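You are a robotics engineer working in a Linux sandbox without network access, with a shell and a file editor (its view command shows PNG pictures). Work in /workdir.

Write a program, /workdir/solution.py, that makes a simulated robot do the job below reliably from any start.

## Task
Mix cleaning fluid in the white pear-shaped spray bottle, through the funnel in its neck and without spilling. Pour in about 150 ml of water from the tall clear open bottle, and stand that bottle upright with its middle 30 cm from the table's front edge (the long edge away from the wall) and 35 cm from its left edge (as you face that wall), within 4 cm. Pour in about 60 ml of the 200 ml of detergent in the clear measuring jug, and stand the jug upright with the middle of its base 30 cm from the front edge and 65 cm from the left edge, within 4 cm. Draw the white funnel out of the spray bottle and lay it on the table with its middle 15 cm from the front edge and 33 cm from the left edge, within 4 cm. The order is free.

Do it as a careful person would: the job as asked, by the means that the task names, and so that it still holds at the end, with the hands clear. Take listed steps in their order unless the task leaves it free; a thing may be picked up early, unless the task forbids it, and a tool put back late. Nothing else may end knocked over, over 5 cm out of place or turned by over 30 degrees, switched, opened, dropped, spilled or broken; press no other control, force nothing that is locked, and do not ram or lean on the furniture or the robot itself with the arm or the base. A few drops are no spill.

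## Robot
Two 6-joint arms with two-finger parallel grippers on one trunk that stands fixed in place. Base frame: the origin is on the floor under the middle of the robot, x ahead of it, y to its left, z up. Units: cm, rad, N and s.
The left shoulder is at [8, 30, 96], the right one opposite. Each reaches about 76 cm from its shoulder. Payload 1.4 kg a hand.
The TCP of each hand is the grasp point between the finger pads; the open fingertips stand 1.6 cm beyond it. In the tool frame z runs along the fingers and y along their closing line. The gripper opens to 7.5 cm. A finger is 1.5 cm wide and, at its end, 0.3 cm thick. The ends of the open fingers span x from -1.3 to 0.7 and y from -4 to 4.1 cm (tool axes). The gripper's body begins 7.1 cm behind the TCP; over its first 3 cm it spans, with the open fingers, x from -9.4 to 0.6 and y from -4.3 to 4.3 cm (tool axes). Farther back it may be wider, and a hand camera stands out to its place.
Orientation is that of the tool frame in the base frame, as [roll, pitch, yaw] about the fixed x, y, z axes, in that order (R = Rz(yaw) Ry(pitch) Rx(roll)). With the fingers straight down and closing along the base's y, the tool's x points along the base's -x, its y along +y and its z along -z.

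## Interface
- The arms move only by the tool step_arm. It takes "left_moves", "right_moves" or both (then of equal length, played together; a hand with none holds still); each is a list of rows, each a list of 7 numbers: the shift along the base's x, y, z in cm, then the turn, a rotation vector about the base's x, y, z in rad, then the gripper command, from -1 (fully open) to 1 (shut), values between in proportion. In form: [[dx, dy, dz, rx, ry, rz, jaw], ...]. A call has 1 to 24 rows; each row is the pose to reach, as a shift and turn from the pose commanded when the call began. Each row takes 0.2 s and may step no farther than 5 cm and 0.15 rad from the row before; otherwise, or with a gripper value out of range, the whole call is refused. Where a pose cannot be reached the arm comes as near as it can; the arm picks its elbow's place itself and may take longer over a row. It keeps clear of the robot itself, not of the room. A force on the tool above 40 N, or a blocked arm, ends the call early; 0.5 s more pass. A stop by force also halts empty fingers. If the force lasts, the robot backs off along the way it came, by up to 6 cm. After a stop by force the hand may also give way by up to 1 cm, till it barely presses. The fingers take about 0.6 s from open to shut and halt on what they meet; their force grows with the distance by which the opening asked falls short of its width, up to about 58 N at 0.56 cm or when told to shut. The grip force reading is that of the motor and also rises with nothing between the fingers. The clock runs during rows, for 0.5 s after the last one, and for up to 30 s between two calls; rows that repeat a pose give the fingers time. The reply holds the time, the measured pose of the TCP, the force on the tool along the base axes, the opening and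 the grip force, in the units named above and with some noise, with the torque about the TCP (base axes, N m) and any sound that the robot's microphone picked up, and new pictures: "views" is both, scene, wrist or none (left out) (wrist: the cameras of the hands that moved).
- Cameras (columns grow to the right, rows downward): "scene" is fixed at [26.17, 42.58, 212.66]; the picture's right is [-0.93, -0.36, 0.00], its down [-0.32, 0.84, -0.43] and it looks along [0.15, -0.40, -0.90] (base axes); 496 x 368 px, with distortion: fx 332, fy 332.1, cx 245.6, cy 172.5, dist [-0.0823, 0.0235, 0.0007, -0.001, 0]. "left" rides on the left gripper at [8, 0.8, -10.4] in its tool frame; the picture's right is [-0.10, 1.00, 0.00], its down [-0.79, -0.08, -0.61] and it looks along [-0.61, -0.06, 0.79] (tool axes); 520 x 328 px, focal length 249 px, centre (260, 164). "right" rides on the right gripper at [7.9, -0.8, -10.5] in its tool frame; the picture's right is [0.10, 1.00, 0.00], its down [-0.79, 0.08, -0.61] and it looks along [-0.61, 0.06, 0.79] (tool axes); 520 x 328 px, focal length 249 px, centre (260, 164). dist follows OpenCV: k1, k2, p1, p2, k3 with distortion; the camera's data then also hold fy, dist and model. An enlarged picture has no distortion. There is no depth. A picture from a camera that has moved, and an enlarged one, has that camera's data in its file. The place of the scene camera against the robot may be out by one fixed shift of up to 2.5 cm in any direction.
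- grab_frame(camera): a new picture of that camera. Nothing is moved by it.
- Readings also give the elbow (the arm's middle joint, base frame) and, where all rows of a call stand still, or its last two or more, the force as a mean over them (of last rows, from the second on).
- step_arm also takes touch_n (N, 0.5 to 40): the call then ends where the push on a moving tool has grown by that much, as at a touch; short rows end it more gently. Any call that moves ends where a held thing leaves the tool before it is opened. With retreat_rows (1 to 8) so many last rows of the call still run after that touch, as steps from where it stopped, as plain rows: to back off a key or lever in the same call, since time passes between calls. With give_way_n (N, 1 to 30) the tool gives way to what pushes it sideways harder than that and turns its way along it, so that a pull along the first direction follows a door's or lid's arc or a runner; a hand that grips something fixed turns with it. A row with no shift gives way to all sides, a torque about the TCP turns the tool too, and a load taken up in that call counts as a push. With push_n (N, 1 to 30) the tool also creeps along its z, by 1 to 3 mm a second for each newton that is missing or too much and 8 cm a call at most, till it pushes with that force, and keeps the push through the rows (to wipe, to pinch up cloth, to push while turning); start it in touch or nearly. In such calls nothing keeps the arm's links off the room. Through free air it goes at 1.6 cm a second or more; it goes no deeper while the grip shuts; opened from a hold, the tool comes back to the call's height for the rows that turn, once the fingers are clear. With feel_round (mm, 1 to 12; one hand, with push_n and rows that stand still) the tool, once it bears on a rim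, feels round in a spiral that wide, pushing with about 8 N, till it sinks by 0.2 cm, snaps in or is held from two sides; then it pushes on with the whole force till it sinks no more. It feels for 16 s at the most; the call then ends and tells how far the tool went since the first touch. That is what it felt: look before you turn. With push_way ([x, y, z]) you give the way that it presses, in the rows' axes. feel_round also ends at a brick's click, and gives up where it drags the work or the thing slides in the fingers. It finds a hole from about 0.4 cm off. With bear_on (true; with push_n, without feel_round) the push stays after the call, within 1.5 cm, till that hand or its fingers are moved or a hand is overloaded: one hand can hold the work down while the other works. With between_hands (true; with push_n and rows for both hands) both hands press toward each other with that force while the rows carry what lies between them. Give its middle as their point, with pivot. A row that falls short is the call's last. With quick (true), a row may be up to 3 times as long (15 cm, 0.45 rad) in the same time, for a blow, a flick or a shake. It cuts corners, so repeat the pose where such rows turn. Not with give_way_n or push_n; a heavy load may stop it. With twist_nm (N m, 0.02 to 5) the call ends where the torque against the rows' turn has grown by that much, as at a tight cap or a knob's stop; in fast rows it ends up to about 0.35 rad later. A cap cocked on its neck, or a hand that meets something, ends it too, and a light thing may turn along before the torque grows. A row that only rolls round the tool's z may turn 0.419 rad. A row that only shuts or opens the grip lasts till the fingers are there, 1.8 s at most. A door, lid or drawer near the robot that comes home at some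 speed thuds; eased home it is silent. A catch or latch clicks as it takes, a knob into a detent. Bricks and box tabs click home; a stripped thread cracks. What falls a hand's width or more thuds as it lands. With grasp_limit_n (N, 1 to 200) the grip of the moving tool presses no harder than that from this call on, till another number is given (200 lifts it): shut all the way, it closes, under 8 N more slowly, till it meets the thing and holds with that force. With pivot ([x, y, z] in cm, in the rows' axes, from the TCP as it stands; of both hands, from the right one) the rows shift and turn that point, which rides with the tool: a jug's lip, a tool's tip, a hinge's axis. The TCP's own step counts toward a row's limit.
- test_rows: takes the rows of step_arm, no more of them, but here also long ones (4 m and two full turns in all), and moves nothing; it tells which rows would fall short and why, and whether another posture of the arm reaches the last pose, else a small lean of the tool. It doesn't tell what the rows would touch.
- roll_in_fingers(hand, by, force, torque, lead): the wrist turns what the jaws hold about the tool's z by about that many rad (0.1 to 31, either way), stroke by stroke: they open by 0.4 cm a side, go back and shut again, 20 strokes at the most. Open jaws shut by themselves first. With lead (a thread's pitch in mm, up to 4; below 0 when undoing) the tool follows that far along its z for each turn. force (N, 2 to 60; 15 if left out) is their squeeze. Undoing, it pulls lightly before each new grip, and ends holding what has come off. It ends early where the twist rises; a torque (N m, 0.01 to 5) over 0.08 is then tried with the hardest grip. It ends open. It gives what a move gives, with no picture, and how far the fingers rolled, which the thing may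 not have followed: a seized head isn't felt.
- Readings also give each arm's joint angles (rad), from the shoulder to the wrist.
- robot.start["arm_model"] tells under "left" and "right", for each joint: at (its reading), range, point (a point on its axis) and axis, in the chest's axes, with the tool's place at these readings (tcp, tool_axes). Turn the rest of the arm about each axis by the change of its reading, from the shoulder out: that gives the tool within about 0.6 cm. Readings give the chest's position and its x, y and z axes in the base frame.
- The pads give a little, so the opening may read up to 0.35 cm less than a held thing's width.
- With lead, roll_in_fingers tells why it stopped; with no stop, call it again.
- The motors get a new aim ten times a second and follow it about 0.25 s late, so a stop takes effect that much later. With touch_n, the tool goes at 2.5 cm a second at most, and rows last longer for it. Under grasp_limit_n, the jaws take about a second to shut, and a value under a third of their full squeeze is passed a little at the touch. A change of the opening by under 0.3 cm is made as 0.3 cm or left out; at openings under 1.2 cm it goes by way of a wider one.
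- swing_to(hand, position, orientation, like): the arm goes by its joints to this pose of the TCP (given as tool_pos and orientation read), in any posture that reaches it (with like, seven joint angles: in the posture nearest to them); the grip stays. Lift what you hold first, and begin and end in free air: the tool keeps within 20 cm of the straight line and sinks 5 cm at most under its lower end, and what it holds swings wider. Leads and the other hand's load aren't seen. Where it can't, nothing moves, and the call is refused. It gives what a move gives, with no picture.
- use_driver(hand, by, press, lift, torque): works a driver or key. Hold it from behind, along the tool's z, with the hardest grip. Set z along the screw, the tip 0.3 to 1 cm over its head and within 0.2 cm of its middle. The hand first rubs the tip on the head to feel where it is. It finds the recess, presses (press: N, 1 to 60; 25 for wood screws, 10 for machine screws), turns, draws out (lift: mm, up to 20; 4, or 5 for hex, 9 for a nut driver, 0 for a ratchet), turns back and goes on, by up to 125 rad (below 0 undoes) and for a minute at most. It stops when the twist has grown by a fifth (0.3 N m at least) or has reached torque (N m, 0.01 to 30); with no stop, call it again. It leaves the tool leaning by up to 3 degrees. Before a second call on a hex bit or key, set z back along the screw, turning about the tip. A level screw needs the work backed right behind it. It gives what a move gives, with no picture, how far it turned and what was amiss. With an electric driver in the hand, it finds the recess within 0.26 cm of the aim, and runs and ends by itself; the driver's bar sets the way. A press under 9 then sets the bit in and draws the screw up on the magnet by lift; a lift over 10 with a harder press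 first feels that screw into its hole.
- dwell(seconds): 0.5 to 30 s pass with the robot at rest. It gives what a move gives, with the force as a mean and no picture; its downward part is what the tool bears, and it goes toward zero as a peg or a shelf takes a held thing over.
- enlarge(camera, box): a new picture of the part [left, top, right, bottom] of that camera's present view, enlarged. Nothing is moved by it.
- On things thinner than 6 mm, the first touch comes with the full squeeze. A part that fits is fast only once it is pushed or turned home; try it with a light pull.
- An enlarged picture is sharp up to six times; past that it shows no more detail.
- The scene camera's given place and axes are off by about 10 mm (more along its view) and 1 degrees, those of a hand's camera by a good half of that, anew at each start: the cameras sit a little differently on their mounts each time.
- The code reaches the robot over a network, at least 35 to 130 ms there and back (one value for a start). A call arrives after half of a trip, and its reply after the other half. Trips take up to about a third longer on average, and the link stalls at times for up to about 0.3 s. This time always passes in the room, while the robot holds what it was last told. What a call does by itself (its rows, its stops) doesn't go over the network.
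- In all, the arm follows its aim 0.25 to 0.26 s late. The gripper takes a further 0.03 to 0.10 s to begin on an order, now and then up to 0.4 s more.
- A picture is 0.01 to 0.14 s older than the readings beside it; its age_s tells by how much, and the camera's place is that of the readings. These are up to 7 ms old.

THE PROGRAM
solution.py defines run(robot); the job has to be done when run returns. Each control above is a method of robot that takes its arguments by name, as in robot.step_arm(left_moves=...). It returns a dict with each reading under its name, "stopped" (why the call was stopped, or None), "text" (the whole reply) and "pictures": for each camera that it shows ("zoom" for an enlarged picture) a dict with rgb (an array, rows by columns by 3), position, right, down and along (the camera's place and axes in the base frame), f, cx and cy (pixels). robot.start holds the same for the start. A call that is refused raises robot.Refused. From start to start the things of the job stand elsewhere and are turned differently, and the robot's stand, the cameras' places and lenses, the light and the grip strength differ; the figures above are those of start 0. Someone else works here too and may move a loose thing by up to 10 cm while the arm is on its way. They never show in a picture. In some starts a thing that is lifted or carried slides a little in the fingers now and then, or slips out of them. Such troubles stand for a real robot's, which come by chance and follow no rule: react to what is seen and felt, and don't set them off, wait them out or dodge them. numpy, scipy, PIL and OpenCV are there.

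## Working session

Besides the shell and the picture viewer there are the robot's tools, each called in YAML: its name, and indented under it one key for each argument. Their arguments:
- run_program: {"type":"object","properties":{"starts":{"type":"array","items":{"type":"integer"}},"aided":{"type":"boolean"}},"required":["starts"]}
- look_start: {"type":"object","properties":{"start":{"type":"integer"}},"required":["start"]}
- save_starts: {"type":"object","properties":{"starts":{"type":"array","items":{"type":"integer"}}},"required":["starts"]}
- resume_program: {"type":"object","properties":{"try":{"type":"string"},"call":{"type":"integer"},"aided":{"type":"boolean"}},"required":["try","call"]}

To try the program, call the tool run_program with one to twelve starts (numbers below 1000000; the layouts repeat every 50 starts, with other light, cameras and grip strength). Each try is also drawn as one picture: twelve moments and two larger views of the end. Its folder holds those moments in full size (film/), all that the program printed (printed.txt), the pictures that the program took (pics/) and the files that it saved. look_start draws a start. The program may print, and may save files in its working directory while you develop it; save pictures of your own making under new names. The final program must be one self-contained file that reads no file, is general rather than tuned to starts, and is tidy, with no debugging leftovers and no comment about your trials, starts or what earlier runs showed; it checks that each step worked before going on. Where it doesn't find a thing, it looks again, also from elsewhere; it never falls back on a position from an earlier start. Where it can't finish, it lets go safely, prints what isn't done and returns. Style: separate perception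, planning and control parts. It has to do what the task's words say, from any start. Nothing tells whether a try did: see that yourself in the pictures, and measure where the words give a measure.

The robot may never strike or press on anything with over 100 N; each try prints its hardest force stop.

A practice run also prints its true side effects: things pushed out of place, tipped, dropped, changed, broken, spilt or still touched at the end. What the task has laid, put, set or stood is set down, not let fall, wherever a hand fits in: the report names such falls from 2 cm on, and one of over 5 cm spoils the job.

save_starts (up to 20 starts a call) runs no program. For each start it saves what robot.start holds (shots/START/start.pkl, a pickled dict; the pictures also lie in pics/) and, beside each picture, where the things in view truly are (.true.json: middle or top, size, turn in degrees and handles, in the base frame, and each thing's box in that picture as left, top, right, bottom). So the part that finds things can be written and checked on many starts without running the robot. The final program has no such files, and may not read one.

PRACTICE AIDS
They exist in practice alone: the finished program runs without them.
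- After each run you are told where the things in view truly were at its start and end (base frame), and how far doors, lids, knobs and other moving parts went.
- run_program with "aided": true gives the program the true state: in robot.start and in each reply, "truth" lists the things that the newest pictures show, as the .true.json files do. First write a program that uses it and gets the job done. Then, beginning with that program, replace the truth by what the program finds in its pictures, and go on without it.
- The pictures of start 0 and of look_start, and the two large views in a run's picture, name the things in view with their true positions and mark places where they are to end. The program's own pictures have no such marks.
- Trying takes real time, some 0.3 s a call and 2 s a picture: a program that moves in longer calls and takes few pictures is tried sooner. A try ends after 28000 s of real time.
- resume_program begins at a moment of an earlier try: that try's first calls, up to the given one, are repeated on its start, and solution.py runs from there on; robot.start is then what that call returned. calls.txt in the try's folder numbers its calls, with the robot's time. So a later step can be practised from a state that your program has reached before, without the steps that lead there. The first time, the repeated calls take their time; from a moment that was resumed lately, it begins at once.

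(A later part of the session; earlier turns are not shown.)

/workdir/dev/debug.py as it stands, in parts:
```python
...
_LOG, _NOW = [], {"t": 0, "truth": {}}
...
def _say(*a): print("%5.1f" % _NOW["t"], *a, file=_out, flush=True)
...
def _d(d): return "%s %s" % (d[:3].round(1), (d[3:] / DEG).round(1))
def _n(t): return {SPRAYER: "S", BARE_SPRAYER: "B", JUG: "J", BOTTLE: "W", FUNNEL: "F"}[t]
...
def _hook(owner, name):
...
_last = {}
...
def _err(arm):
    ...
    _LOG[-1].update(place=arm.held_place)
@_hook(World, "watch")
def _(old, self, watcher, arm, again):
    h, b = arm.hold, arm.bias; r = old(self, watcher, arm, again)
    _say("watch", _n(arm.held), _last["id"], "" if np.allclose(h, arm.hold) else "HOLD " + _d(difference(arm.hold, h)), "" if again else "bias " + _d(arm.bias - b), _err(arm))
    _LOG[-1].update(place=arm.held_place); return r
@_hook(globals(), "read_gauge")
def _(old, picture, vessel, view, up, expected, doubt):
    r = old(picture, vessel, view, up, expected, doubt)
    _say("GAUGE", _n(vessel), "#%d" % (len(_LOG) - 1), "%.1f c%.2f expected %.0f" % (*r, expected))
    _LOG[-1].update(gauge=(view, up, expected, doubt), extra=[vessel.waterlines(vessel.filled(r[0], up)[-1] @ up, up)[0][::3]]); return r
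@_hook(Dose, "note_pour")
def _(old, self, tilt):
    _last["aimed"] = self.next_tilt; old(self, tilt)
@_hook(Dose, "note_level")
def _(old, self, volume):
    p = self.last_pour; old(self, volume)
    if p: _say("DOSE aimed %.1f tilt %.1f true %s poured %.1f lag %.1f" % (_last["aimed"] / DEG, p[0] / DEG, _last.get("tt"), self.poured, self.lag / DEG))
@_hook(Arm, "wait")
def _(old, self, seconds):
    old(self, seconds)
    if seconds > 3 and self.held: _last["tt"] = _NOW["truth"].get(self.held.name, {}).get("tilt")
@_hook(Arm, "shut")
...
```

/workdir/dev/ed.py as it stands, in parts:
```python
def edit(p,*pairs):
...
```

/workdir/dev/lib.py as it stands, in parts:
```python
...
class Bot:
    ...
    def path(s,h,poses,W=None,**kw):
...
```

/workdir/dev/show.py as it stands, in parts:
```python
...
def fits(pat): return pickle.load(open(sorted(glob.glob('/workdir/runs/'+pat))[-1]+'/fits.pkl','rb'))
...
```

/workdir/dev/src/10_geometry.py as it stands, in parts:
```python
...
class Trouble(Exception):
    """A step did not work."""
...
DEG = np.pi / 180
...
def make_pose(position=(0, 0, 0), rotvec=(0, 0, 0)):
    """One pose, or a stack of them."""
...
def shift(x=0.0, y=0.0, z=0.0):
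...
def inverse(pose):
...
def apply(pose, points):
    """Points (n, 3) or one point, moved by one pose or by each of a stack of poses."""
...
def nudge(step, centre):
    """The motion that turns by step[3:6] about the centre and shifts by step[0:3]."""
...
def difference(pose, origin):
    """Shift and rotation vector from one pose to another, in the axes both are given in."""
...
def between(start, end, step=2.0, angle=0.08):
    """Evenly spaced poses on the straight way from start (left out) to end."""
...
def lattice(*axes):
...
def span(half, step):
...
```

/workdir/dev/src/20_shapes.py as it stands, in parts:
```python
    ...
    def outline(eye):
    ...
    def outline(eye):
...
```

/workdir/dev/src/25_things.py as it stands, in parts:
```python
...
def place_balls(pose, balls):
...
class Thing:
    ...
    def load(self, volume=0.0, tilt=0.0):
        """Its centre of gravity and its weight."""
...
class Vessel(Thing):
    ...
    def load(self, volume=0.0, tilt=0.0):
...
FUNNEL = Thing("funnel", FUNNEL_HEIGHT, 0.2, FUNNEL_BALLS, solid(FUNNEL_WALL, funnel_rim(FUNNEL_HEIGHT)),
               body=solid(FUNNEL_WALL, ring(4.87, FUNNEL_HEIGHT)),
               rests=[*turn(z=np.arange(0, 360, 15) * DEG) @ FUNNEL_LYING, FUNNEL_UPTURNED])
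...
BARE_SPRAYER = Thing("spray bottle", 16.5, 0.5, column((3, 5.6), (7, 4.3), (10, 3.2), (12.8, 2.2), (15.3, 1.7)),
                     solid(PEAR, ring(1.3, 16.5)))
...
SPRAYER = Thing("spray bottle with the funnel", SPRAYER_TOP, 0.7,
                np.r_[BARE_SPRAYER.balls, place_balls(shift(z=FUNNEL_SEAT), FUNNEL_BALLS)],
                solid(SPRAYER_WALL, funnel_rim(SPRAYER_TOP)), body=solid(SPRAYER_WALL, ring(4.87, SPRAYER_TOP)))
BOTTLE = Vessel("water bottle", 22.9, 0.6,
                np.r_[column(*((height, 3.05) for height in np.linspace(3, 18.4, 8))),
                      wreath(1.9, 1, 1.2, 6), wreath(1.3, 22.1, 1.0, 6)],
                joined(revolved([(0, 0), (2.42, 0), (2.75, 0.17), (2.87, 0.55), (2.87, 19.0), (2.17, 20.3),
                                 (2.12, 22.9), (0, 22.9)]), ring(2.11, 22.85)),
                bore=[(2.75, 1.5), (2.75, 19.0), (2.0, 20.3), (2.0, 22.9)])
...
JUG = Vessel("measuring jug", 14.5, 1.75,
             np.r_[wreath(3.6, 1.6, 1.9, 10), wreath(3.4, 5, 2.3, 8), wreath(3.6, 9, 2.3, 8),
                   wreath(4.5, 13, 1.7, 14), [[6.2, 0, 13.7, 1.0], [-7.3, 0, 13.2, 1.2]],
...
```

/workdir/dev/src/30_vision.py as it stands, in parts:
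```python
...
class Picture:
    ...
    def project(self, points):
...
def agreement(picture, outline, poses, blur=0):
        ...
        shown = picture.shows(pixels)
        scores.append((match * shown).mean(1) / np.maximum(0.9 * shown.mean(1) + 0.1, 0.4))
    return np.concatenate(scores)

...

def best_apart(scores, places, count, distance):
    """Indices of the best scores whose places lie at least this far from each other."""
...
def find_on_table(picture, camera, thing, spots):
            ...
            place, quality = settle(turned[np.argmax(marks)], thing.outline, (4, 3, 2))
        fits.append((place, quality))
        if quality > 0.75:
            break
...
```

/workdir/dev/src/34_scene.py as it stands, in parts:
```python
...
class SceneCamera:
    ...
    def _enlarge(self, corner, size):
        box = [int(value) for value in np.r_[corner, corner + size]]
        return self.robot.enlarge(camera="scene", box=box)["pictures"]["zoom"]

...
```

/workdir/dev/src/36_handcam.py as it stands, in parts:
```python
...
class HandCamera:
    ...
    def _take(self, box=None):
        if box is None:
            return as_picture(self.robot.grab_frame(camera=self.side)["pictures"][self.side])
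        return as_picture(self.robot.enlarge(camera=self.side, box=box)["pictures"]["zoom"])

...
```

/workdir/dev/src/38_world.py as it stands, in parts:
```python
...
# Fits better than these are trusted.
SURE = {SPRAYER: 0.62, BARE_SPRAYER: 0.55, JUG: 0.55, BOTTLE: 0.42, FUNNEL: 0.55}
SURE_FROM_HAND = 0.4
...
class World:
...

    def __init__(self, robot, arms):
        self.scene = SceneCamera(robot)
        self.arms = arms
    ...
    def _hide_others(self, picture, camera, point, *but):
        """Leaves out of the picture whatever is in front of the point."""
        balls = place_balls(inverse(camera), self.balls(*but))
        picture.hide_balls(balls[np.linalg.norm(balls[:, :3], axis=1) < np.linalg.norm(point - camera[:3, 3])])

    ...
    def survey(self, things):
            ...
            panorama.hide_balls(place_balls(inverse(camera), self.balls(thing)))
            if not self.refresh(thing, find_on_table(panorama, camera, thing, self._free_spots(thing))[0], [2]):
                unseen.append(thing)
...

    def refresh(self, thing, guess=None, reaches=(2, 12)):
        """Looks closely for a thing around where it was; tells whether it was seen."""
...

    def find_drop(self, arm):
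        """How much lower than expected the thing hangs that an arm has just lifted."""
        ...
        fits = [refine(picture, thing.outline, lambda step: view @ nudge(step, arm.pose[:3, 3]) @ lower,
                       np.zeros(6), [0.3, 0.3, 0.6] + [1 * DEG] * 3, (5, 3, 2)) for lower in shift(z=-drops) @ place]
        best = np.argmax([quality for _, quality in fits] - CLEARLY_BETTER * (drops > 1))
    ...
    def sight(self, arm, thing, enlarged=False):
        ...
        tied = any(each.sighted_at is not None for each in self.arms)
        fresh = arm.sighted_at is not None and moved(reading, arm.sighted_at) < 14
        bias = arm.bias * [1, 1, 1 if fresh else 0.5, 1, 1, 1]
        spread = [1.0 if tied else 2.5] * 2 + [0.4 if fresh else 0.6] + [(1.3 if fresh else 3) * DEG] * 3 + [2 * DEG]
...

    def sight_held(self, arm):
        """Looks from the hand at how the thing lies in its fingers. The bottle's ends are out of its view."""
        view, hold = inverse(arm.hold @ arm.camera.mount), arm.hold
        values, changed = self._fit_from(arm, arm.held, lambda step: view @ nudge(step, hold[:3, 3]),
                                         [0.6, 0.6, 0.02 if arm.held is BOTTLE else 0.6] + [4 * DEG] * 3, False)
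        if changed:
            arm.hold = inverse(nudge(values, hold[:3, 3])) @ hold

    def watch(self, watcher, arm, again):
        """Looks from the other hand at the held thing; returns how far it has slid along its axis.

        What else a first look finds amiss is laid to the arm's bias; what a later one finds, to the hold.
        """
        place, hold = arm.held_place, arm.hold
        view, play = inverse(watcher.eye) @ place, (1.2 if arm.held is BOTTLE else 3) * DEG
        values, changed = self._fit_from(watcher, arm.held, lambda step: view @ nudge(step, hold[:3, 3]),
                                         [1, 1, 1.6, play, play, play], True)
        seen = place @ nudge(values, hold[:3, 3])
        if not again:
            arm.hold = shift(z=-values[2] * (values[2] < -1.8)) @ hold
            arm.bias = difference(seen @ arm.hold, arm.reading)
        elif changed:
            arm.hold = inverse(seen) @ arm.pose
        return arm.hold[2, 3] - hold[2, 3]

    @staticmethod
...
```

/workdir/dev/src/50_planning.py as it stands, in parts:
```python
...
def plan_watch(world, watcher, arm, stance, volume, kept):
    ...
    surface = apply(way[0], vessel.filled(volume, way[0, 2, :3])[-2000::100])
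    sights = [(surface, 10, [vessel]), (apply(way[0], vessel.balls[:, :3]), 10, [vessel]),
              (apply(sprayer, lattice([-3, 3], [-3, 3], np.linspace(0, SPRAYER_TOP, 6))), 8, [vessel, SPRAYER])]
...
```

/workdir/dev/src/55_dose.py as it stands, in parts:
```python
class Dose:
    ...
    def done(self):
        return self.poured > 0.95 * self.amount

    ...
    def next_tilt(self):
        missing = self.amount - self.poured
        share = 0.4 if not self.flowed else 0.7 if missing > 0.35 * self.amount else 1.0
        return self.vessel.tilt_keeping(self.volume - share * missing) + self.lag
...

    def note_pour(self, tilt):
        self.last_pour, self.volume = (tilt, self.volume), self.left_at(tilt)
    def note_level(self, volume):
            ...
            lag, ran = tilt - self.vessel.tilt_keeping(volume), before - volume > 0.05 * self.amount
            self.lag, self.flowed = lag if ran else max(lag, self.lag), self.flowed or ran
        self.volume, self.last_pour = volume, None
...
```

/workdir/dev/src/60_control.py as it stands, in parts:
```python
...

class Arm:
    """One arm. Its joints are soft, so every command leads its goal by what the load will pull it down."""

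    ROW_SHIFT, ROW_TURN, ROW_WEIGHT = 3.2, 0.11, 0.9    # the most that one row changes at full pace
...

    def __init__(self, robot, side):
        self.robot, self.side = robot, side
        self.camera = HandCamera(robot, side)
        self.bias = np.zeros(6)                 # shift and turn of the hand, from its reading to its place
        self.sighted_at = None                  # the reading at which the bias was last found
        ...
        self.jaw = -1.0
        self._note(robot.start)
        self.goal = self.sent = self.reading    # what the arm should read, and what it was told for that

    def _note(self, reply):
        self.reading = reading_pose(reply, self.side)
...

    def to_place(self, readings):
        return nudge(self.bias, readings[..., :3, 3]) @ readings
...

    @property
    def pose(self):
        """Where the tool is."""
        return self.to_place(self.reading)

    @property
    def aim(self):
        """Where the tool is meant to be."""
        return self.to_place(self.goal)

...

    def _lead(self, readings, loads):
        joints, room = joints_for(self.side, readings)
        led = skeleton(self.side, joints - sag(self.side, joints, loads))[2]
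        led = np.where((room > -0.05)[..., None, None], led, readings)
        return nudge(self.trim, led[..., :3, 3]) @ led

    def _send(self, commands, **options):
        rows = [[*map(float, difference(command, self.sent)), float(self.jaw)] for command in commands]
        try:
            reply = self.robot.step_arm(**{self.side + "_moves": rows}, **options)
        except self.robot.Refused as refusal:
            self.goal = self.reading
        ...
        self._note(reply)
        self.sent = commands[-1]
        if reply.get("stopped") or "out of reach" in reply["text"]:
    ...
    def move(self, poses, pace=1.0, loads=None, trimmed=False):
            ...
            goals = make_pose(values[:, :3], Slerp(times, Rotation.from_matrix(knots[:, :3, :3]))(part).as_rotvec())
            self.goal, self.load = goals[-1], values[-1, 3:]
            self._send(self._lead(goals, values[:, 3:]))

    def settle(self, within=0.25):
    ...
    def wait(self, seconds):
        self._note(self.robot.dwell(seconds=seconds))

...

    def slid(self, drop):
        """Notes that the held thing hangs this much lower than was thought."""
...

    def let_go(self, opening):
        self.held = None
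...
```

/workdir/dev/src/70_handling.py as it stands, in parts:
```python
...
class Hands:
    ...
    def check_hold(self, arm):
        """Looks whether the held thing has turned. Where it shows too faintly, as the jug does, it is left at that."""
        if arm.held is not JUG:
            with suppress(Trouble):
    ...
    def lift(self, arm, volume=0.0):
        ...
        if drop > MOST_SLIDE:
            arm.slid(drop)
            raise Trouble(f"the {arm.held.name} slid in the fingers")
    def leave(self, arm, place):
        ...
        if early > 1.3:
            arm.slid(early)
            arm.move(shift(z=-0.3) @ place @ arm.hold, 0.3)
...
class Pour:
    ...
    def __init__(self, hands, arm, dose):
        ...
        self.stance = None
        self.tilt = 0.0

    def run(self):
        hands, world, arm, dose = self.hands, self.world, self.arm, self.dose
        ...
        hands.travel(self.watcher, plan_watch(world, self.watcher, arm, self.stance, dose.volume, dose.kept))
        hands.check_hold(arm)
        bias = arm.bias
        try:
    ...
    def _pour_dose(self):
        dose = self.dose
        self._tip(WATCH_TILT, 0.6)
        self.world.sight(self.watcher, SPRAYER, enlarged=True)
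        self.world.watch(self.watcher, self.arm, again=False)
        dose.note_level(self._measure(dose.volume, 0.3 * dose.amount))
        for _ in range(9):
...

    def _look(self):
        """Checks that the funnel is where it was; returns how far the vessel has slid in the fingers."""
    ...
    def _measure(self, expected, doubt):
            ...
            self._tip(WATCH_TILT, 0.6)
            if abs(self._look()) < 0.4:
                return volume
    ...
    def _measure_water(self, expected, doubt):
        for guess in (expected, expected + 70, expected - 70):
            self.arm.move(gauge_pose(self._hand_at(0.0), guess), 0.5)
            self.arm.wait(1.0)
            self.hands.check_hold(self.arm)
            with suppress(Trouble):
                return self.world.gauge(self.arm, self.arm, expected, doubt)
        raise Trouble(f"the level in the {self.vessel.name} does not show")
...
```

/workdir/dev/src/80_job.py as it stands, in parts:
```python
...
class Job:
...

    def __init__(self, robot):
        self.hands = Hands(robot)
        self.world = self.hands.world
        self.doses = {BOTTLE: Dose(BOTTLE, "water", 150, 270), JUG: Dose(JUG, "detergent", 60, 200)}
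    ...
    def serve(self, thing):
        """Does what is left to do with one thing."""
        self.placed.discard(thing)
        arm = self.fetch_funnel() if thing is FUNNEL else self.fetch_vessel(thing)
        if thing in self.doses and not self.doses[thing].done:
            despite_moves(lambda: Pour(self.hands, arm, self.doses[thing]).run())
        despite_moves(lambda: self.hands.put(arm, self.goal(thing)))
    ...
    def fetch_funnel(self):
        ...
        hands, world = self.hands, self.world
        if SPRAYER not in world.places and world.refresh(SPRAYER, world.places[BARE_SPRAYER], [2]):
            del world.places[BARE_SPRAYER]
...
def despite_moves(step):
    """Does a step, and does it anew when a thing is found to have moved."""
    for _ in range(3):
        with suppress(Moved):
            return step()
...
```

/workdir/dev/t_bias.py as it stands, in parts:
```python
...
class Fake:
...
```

View /workdir/dev/m.png

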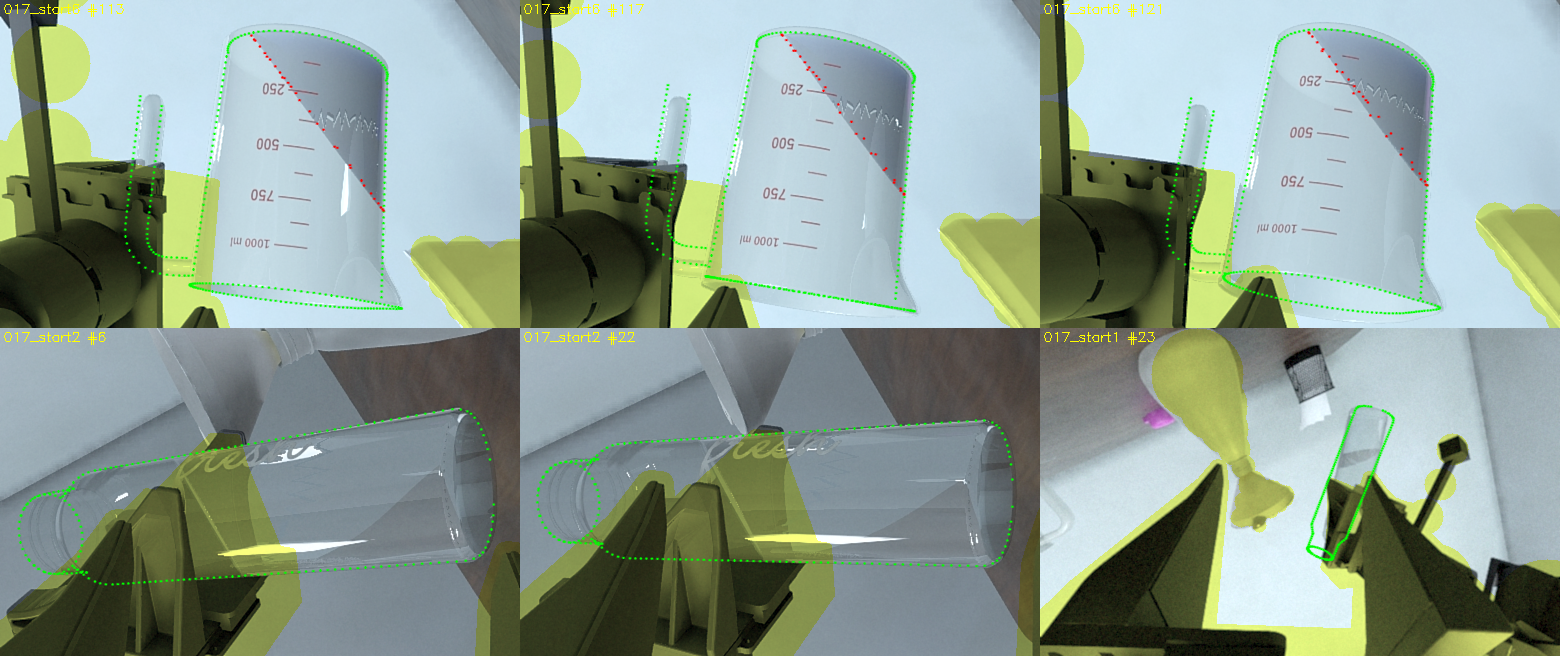

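```bash
cd /workdir; cat > /tmp/e.py <<'E'
import sys; sys.path.insert(0,'/workdir/dev')
from ed import edit
edit('30_vision.py',
("np.maximum(0.9 * shown.mean(1) + 0.1, 0.4)","(0.9 * shown.mean(1) + 0.1)"),
('''def best_apart(''','''def share_shown(picture, outline, view):
    """How much of an outline, at this pose in the camera's frame, is neither hidden nor out of the picture."""
    return picture.shows(picture.project(apply(view, outline(inverse(view)[:3, 3])[0]))).mean()


def best_apart('''),
("        fits.append((place, quality))\n","        quality *= min(1.0, 2 * share_shown(picture, thing.outline, view @ place))\n        fits.append((place, quality))\n"))
edit('38_world.py',
("FUNNEL: 0.55}","FUNNEL: 0.7}"),
(("    def refresh(","    def find_drop"),'''    def refresh(self, thing, guess=None):
        """Looks closely for a thing at a guessed place, or where it was and around there; tells whether it was seen."""
        known, guess = guess is None, self.places[thing] if guess is None else guess
        camera, middle = self.scene.pose, apply(guess, thing.middle)[:2]
        picture, view = self._close_up(thing, guess, 2), inverse(camera) @ guess
        share = share_shown(picture, thing.outline, view)
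        if share < 0.35:
            return False
        place, quality = find_on_table(picture, camera, thing, middle + lattice(span(2, 0.35), span(2, 0.35)))
        if quality > SURE[thing]:
            if not known or quality > agreement_near(picture, thing.outline, view, thing.middle) + CLEARLY_BETTER:
                self.places[thing] = make_pose(place[:3, 3] - guess[:3, 3]) @ guess if thing.round else place
            return True
        if not known or share < 0.6:
            return False
        picture = self._close_up(thing, guess, 12)
        picture.hide_balls(place_balls(inverse(camera), self.balls(thing)))
        place, quality = find_on_table(picture, camera, thing, middle + lattice(span(12, 0.35), span(12, 0.35)))
        return quality > 0.8 * SURE[thing] and self.refresh(thing, place)

'''),
("self._free_spots(thing))[0], [2])","self._free_spots(thing))[0])"),
("        balls = place_balls(inverse(camera), self.balls(*but))\n","        balls = place_balls(inverse(camera), self.balls(*but) + [0, 0, 0, 0.4])\n"),
("[0.3, 0.3, 0.6] + [1 * DEG] * 3, (5, 3, 2)","[0.35, 0.35, 0.6] + [2 * DEG] * 3, (7, 5, 3, 2)"),
("        fresh = arm.sighted_at is not None and moved(reading, arm.sighted_at) < 14\n",
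 "        fresh = arm.sighted_at is not None and len(between(reading, arm.sighted_at, 14, 25 * DEG)) == 1\n"),
(("    def sight_held(",None),'''    def sight_held(self, arm):
        """Looks from the hand at how the thing lies in its fingers."""
        view, hold = inverse(arm.hold @ arm.camera.mount), arm.hold
        values, changed = self._fit_from(arm, arm.held, lambda step: view @ nudge(step, hold[:3, 3]),
                                         [0.6] * 3 + [4 * DEG] * 3, False)
        if changed:
            arm.hold = inverse(nudge(values, hold[:3, 3])) @ hold

    def watch(self, watcher, arm, play):
        """The pose of the held thing, as the other hand sees it; it is expected to be turned by about this play."""
        place, centre = arm.held_place, arm.hold[:3, 3]
        view = inverse(watcher.eye) @ place
        values, _ = self._fit_from(watcher, arm.held, lambda step: view @ nudge(step, centre),
                                   [0.8, 0.8, 1.6, play, play, play], True)
        return place @ nudge(values, centre)

    @staticmethod
    def gauge(viewer, vessel, place, expected, doubt):
        """What the vessel holds, by the latest picture of the viewer's camera."""
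        volume, clearness = read_gauge(viewer.camera.latest, vessel, inverse(viewer.eye) @ place, place[2, :3],
                                       expected, doubt)
        if clearness < 0.55:
            raise Trouble(f"the level in the {vessel.name} does not show")
        return volume
'''))
edit('55_dose.py',
("self.poured > 0.95 * self.amount","self.poured > 0.93 * self.amount"),
("share = 0.4 if not self.flowed else 0.7 if missing > 0.35 * self.amount else 1.0","share = 0.4 if not self.flowed else 0.65 if missing > 0.3 * self.amount else 0.9"),
('''            self.lag, self.flowed = lag if''','''            if abs(lag) > 5 * DEG:
                raise Trouble(f"the level in the {self.vessel.name} does not go with how far it was tipped")
            self.lag, self.flowed = lag if'''),
('''    def note_pour(''','''    def begin(self):
        """Forgets what was learnt with another grip or stance."""
        self.lag, self.flowed, self.last_pour = -0.5 * DEG, False, None

    def note_pour('''))
edit('60_control.py',
('''

class Arm:''','''

class Link:
    """Passes calls on to the robot and keeps its newest readings, since a hand at rest still creeps."""

    def __init__(self, robot):
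        self.robot = robot
        self.start, self.readings = robot.start, dict(robot.start)

    def call(self, control, **arguments):
        try:
            reply = getattr(self.robot, control)(**arguments)
        except self.robot.Refused as refusal:
            raise Trouble(f"the robot refused {control}: {refusal}") from None
        self.readings.update(reply)
        return reply


class Arm:'''),
('''    def __init__(self, robot, side):
        self.robot, self.side = robot, side
        self.camera = HandCamera(robot, side)''','''    def __init__(self, link, side):
        self.link, self.side = link, side
        self.camera = HandCamera(link, side)'''),
("        self._note(robot.start)\n",""),
(("    def _note(","    def to_place"),'''    @property
    def reading(self):
        return reading_pose(self.link.readings, self.side)

    @property
    def opening(self):
        return self.link.readings[self.side + "_gripper_width"]

'''),
(("    def _lead(","        self.sent = commands[-1]"),'''    def _lead(self, readings, loads):
        """The commands for these goals, kept just inside of what the joints can do."""
        joints, _ = joints_for(self.side, nudge(self.trim, readings[..., :3, 3]) @ readings)
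        joints = np.clip(joints - sag(self.side, joints, loads), *(JOINT_RANGES + [0.015, -0.015]).T)
        joints[..., 2] = np.maximum(joints[..., 2], ELBOW_KINK + 0.2)
        return skeleton(self.side, joints)[2]

    def _send(self, commands, **options):
        rows = [[*map(float, difference(command, self.sent)), float(self.jaw)] for command in commands]
        reply = self.link.call("step_arm", **{self.side + "_moves": rows}, **options)
'''),
('''            self.goal, self.load = goals[-1], values[-1, 3:]
            self._send(self._lead(goals, values[:, 3:]))
''','''            if joints_for(self.side, goals)[1].min() < -0.12:
                raise Trouble(f"the {self.side} arm does not reach that far")
            self.goal, self.load = goals[-1], values[-1, 3:]
            self._send(self._lead(goals, values[:, 3:]))
'''),
("self._note(self.robot.dwell(seconds=seconds))",'self.link.call("dwell", seconds=seconds)'),
(("    def slid(","    def let_go"),'''    def note_slide(self, place):
        """Takes from a seen pose of the held thing as much as can come from its sliding between the pads."""
        change = difference(inverse(self.pose) @ place @ self.hold, np.eye(4)) * [1, 0, 1, 0, 1, 0]
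        change[4] *= abs(change[4]) > 5 * DEG
        self.hold = self.hold @ inverse(make_pose(change[:3], change[3:]))

'''))
edit('34_scene.py',
('''    def __init__(self, robot):
        self.robot = robot
        self.data = robot.start''','''    def __init__(self, link):
        self.link = link
        self.data = link.start'''),
('self.robot.enlarge(camera="scene", box=box)','self.link.call("enlarge", camera="scene", box=box)'))
edit('36_handcam.py',
('''    def __init__(self, robot, side):
        self.robot, self.side = robot, side
        self.data = robot.start["pictures"][side]
        self.mount = inverse(reading_pose(robot.start, side))''','''    def __init__(self, link, side):
        self.link, self.side = link, side
        self.data = link.start["pictures"][side]
        self.mount = inverse(reading_pose(link.start, side))'''),
('self.robot.grab_frame(camera','self.link.call("grab_frame", camera'),
('self.robot.enlarge(camera','self.link.call("enlarge", camera'))
edit('38_world.py',("def __init__(self, robot, arms):\n        self.scene = SceneCamera(robot)","def __init__(self, link, arms):\n        self.scene = SceneCamera(link)"))
edit('70_handling.py',
('''    def __init__(self, robot):
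        self.arms = [Arm(robot, side) for side in SIDES]
        self.world = World(robot, self.arms)''','''    def __init__(self, link):
        self.arms = [Arm(link, side) for side in SIDES]
        self.world = World(link, self.arms)'''),
('''Looks whether the held thing has turned. Where it shows too faintly, as the jug does, it is left at that."""
        if arm.held is not JUG:''','''Looks how the funnel has turned in the fingers. The clear vessels show too faintly from so near."""
        if arm.held is FUNNEL:'''),
("arm.slid(drop)","arm.note_slide(shift(z=-drop) @ arm.held_place)"),
("arm.slid(early)","arm.note_slide(shift(z=-early) @ arm.held_place)"),
("        hands.check_hold(arm)\n        bias","        bias"),
("        self.tilt = 0.0\n","        self.tilt = 0.0\n        self.seen = None    # the vessel's pose as the watcher last saw it\n"),
('''        dose = self.dose
        self._tip(WATCH_TILT, 0.6)
        self.world.sight(self.watcher, SPRAYER, enlarged=True)
        self.world.watch(self.watcher, self.arm, again=False)
''','''        dose = self.dose
        dose.begin()
        self._tip(WATCH_TILT, 0.6)
        self._line_up()
'''),
(("    def _look(","        for _ in range(3):\n            self._tip(0.0"),'''    def _line_up(self):
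        """Finds how the vessel stands to the funnel. What is amiss is laid to the arm, unless it is a long slide."""
        arm = self.arm
        self.world.sight(self.watcher, SPRAYER, enlarged=True)
        self.seen = self.world.watch(self.watcher, arm, (3 if self.vessel is JUG else 1.2) * DEG)
        slide = (inverse(arm.held_place) @ self.seen)[2, 3]
        if slide < -MOST_SLIDE:
            arm.note_slide(arm.held_place @ shift(z=slide))
        arm.bias = difference(self.seen @ arm.hold, arm.reading)

    def _look(self):
        """Checks that the funnel is where it was; tells whether the vessel still lies as it did in the fingers."""
        arm = self.arm
        self.world.check_seen(self.watcher, SPRAYER)
        self.seen = self.world.watch(self.watcher, arm, 1.5 * DEG)
        along, _, deep = (inverse(arm.pose) @ self.seen @ arm.hold)[:3, 3]
        steady = np.hypot(along, deep / 2) < 0.7
        if not steady:
            arm.note_slide(self.seen)
        return steady

    def _measure(self, expected, doubt):
        """The detergent shows to the watcher; water only to a camera that looks up at its surface from near by."""
        if self.vessel is JUG:
            return self.world.gauge(self.watcher, JUG, self.seen, expected, doubt)
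'''),
("if abs(self._look()) < 0.4:","if self._look():"),
("            self.hands.check_hold(self.arm)\n",""),
("self.world.gauge(self.arm, self.arm, expected, doubt)","self.world.gauge(self.arm, BOTTLE, self.arm.held_place, expected, doubt)"),
("(expected, expected + 70, expected - 70)","(expected, expected - 70, expected + 70)"))
edit('80_job.py',("Hands(robot)","Hands(Link(robot))"),
("world.refresh(SPRAYER, world.places[BARE_SPRAYER], [2])","world.refresh(SPRAYER, world.places[BARE_SPRAYER])"),
('''        self.placed.discard(thing)
        arm = self.fetch_funnel() if thing is FUNNEL else self.fetch_vessel(thing)
        if thing in self.doses and not self.doses[thing].done:
''','''        to_pour = thing in self.doses and not self.doses[thing].done
        if not to_pour and thing in self.world.places and self.check_place(thing):
            return
        self.placed.discard(thing)
        arm = self.fetch_funnel() if thing is FUNNEL else self.fetch_vessel(thing)
        if to_pour:
'''))
edit('50_planning.py',
("sights = [(surface, 10, [vessel]), (apply","marks = surface if vessel is JUG else apply(way[0], lattice([-2, 2], [-2, 2], [0, 3, 20, 23]))\n    sights = [(marks, 10, [vessel]), (apply"))
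edit('/workdir/dev/debug.py',
(('''@_hook(World, "watch")''','''@_hook(globals(), "read_gauge")'''),'''@_hook(World, "watch")
def _(old, self, watcher, arm, *a):
    r = old(self, watcher, arm, *a)
    _say("watch", _n(arm.held), _last["id"], "in tool", _d(difference(inverse(arm.pose) @ r @ arm.hold, np.eye(4))), _err(arm))
    _LOG[-1].update(place=arm.held_place); return r
@_hook(Arm, "note_slide")
def _(old, self, *a):
    h = self.hold; old(self, *a); _say("HOLD", _d(difference(self.hold, h)), _err(self))
@_hook(Arm, "_send")
def _(old, self, *a, **k):
    def rel():
        tr = self.held and _NOW["truth"].get(self.held.name)
        return tr and apply(inverse(self.reading), tr["centre"]).tolist()
    b, o = rel(), self.opening; old(self, *a, **k); c = rel()
    if b and c and np.linalg.norm(np.subtract(b, c)) > 1.2: _say("  TRUESLIDE", _n(self.held), np.subtract(c, b).round(1), o, self.opening, _err(self))
'''),
('''_last["tt"] = _NOW["truth"].get(self.held.name, {}).get("tilt")''','''_last["tt"] = _err(self)'''),
('''"DOSE aimed %.1f tilt %.1f true %s poured %.1f lag %.1f" % (_last["aimed"] / DEG, p[0] / DEG, _last.get("tt"), self.poured, self.lag / DEG)''',
'''"DOSE aimed %.1f %s left %.1f c%.2f poured %.1f lag %.1f" % (_last["aimed"] / DEG, _last.get("tt") or p[0] / DEG, volume, _last["c"], self.poured, self.lag / DEG)'''),
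('''    if p: _say("DOSE''','''    if not p: _say("DOSE fill %.1f c%.2f" % (volume, _last["c"]))
    if p: _say("DOSE'''),
('''    _say("GAUGE"''','''    _last["c"] = r[1]; _say("GAUGE"'''))
E
python /tmp/e.py && bash dev/build.sh dev; sed -i 's/GAUGE|DOSE|TROUBLE|drop|HOLD|bias \\\[.\*err|/DOSE|TROUBLE|drop|^.....\\ HOLD|TRUESLIDE|/' dev/v.sh; cat dev/v.sh; python - <<'E'
import sys; sys.path.insert(0,'/workdir/dev')
from core import *
import pickle
for s in range(0,40,3):
    st=pickle.load(open(f'/workdir/shots/{s}/start.pkl','rb'))
    print([joints_for(h,reading_pose(st,h))[1].round(3) for h in SIDES],end=' ')
E
```

```text
2112 lines
# v.sh RUN [pattern]: key lines
cd /workdir/runs; for d in $(ls -d $1_start* | sort -V); do echo "== $d"; grep -E "${2:-DOSE|TROUBLE|drop|^.....\ HOLD|TRUESLIDE|MOVED|text|Error}" $d/debug.txt | cut -c1-${W:-150} | head -${H:-70}; done
[np.float64(-0.002), np.float64(0.011)] [np.float64(0.013), np.float64(0.005)] [np.float64(0.006), np.float64(0.006)] [np.float64(0.007), np.float64(0.007)] [np.float64(0.008), np.float64(0.008)] [np.float64(0.006), np.float64(0.009)] [np.float64(0.009), np.float64(0.008)] [np.float64(0.009), np.float64(0.04)] [np.float64(0.007), np.float64(-0.004)] [np.float64(-0.0), np.float64(0.032)] [np.float64(0.008), np.float64(0.008)] [np.float64(-0.004), np.float64(0.009)] [np.float64(0.009), np.float64(0.015)] [np.float64(0.005), np.float64(0.007)] 
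```

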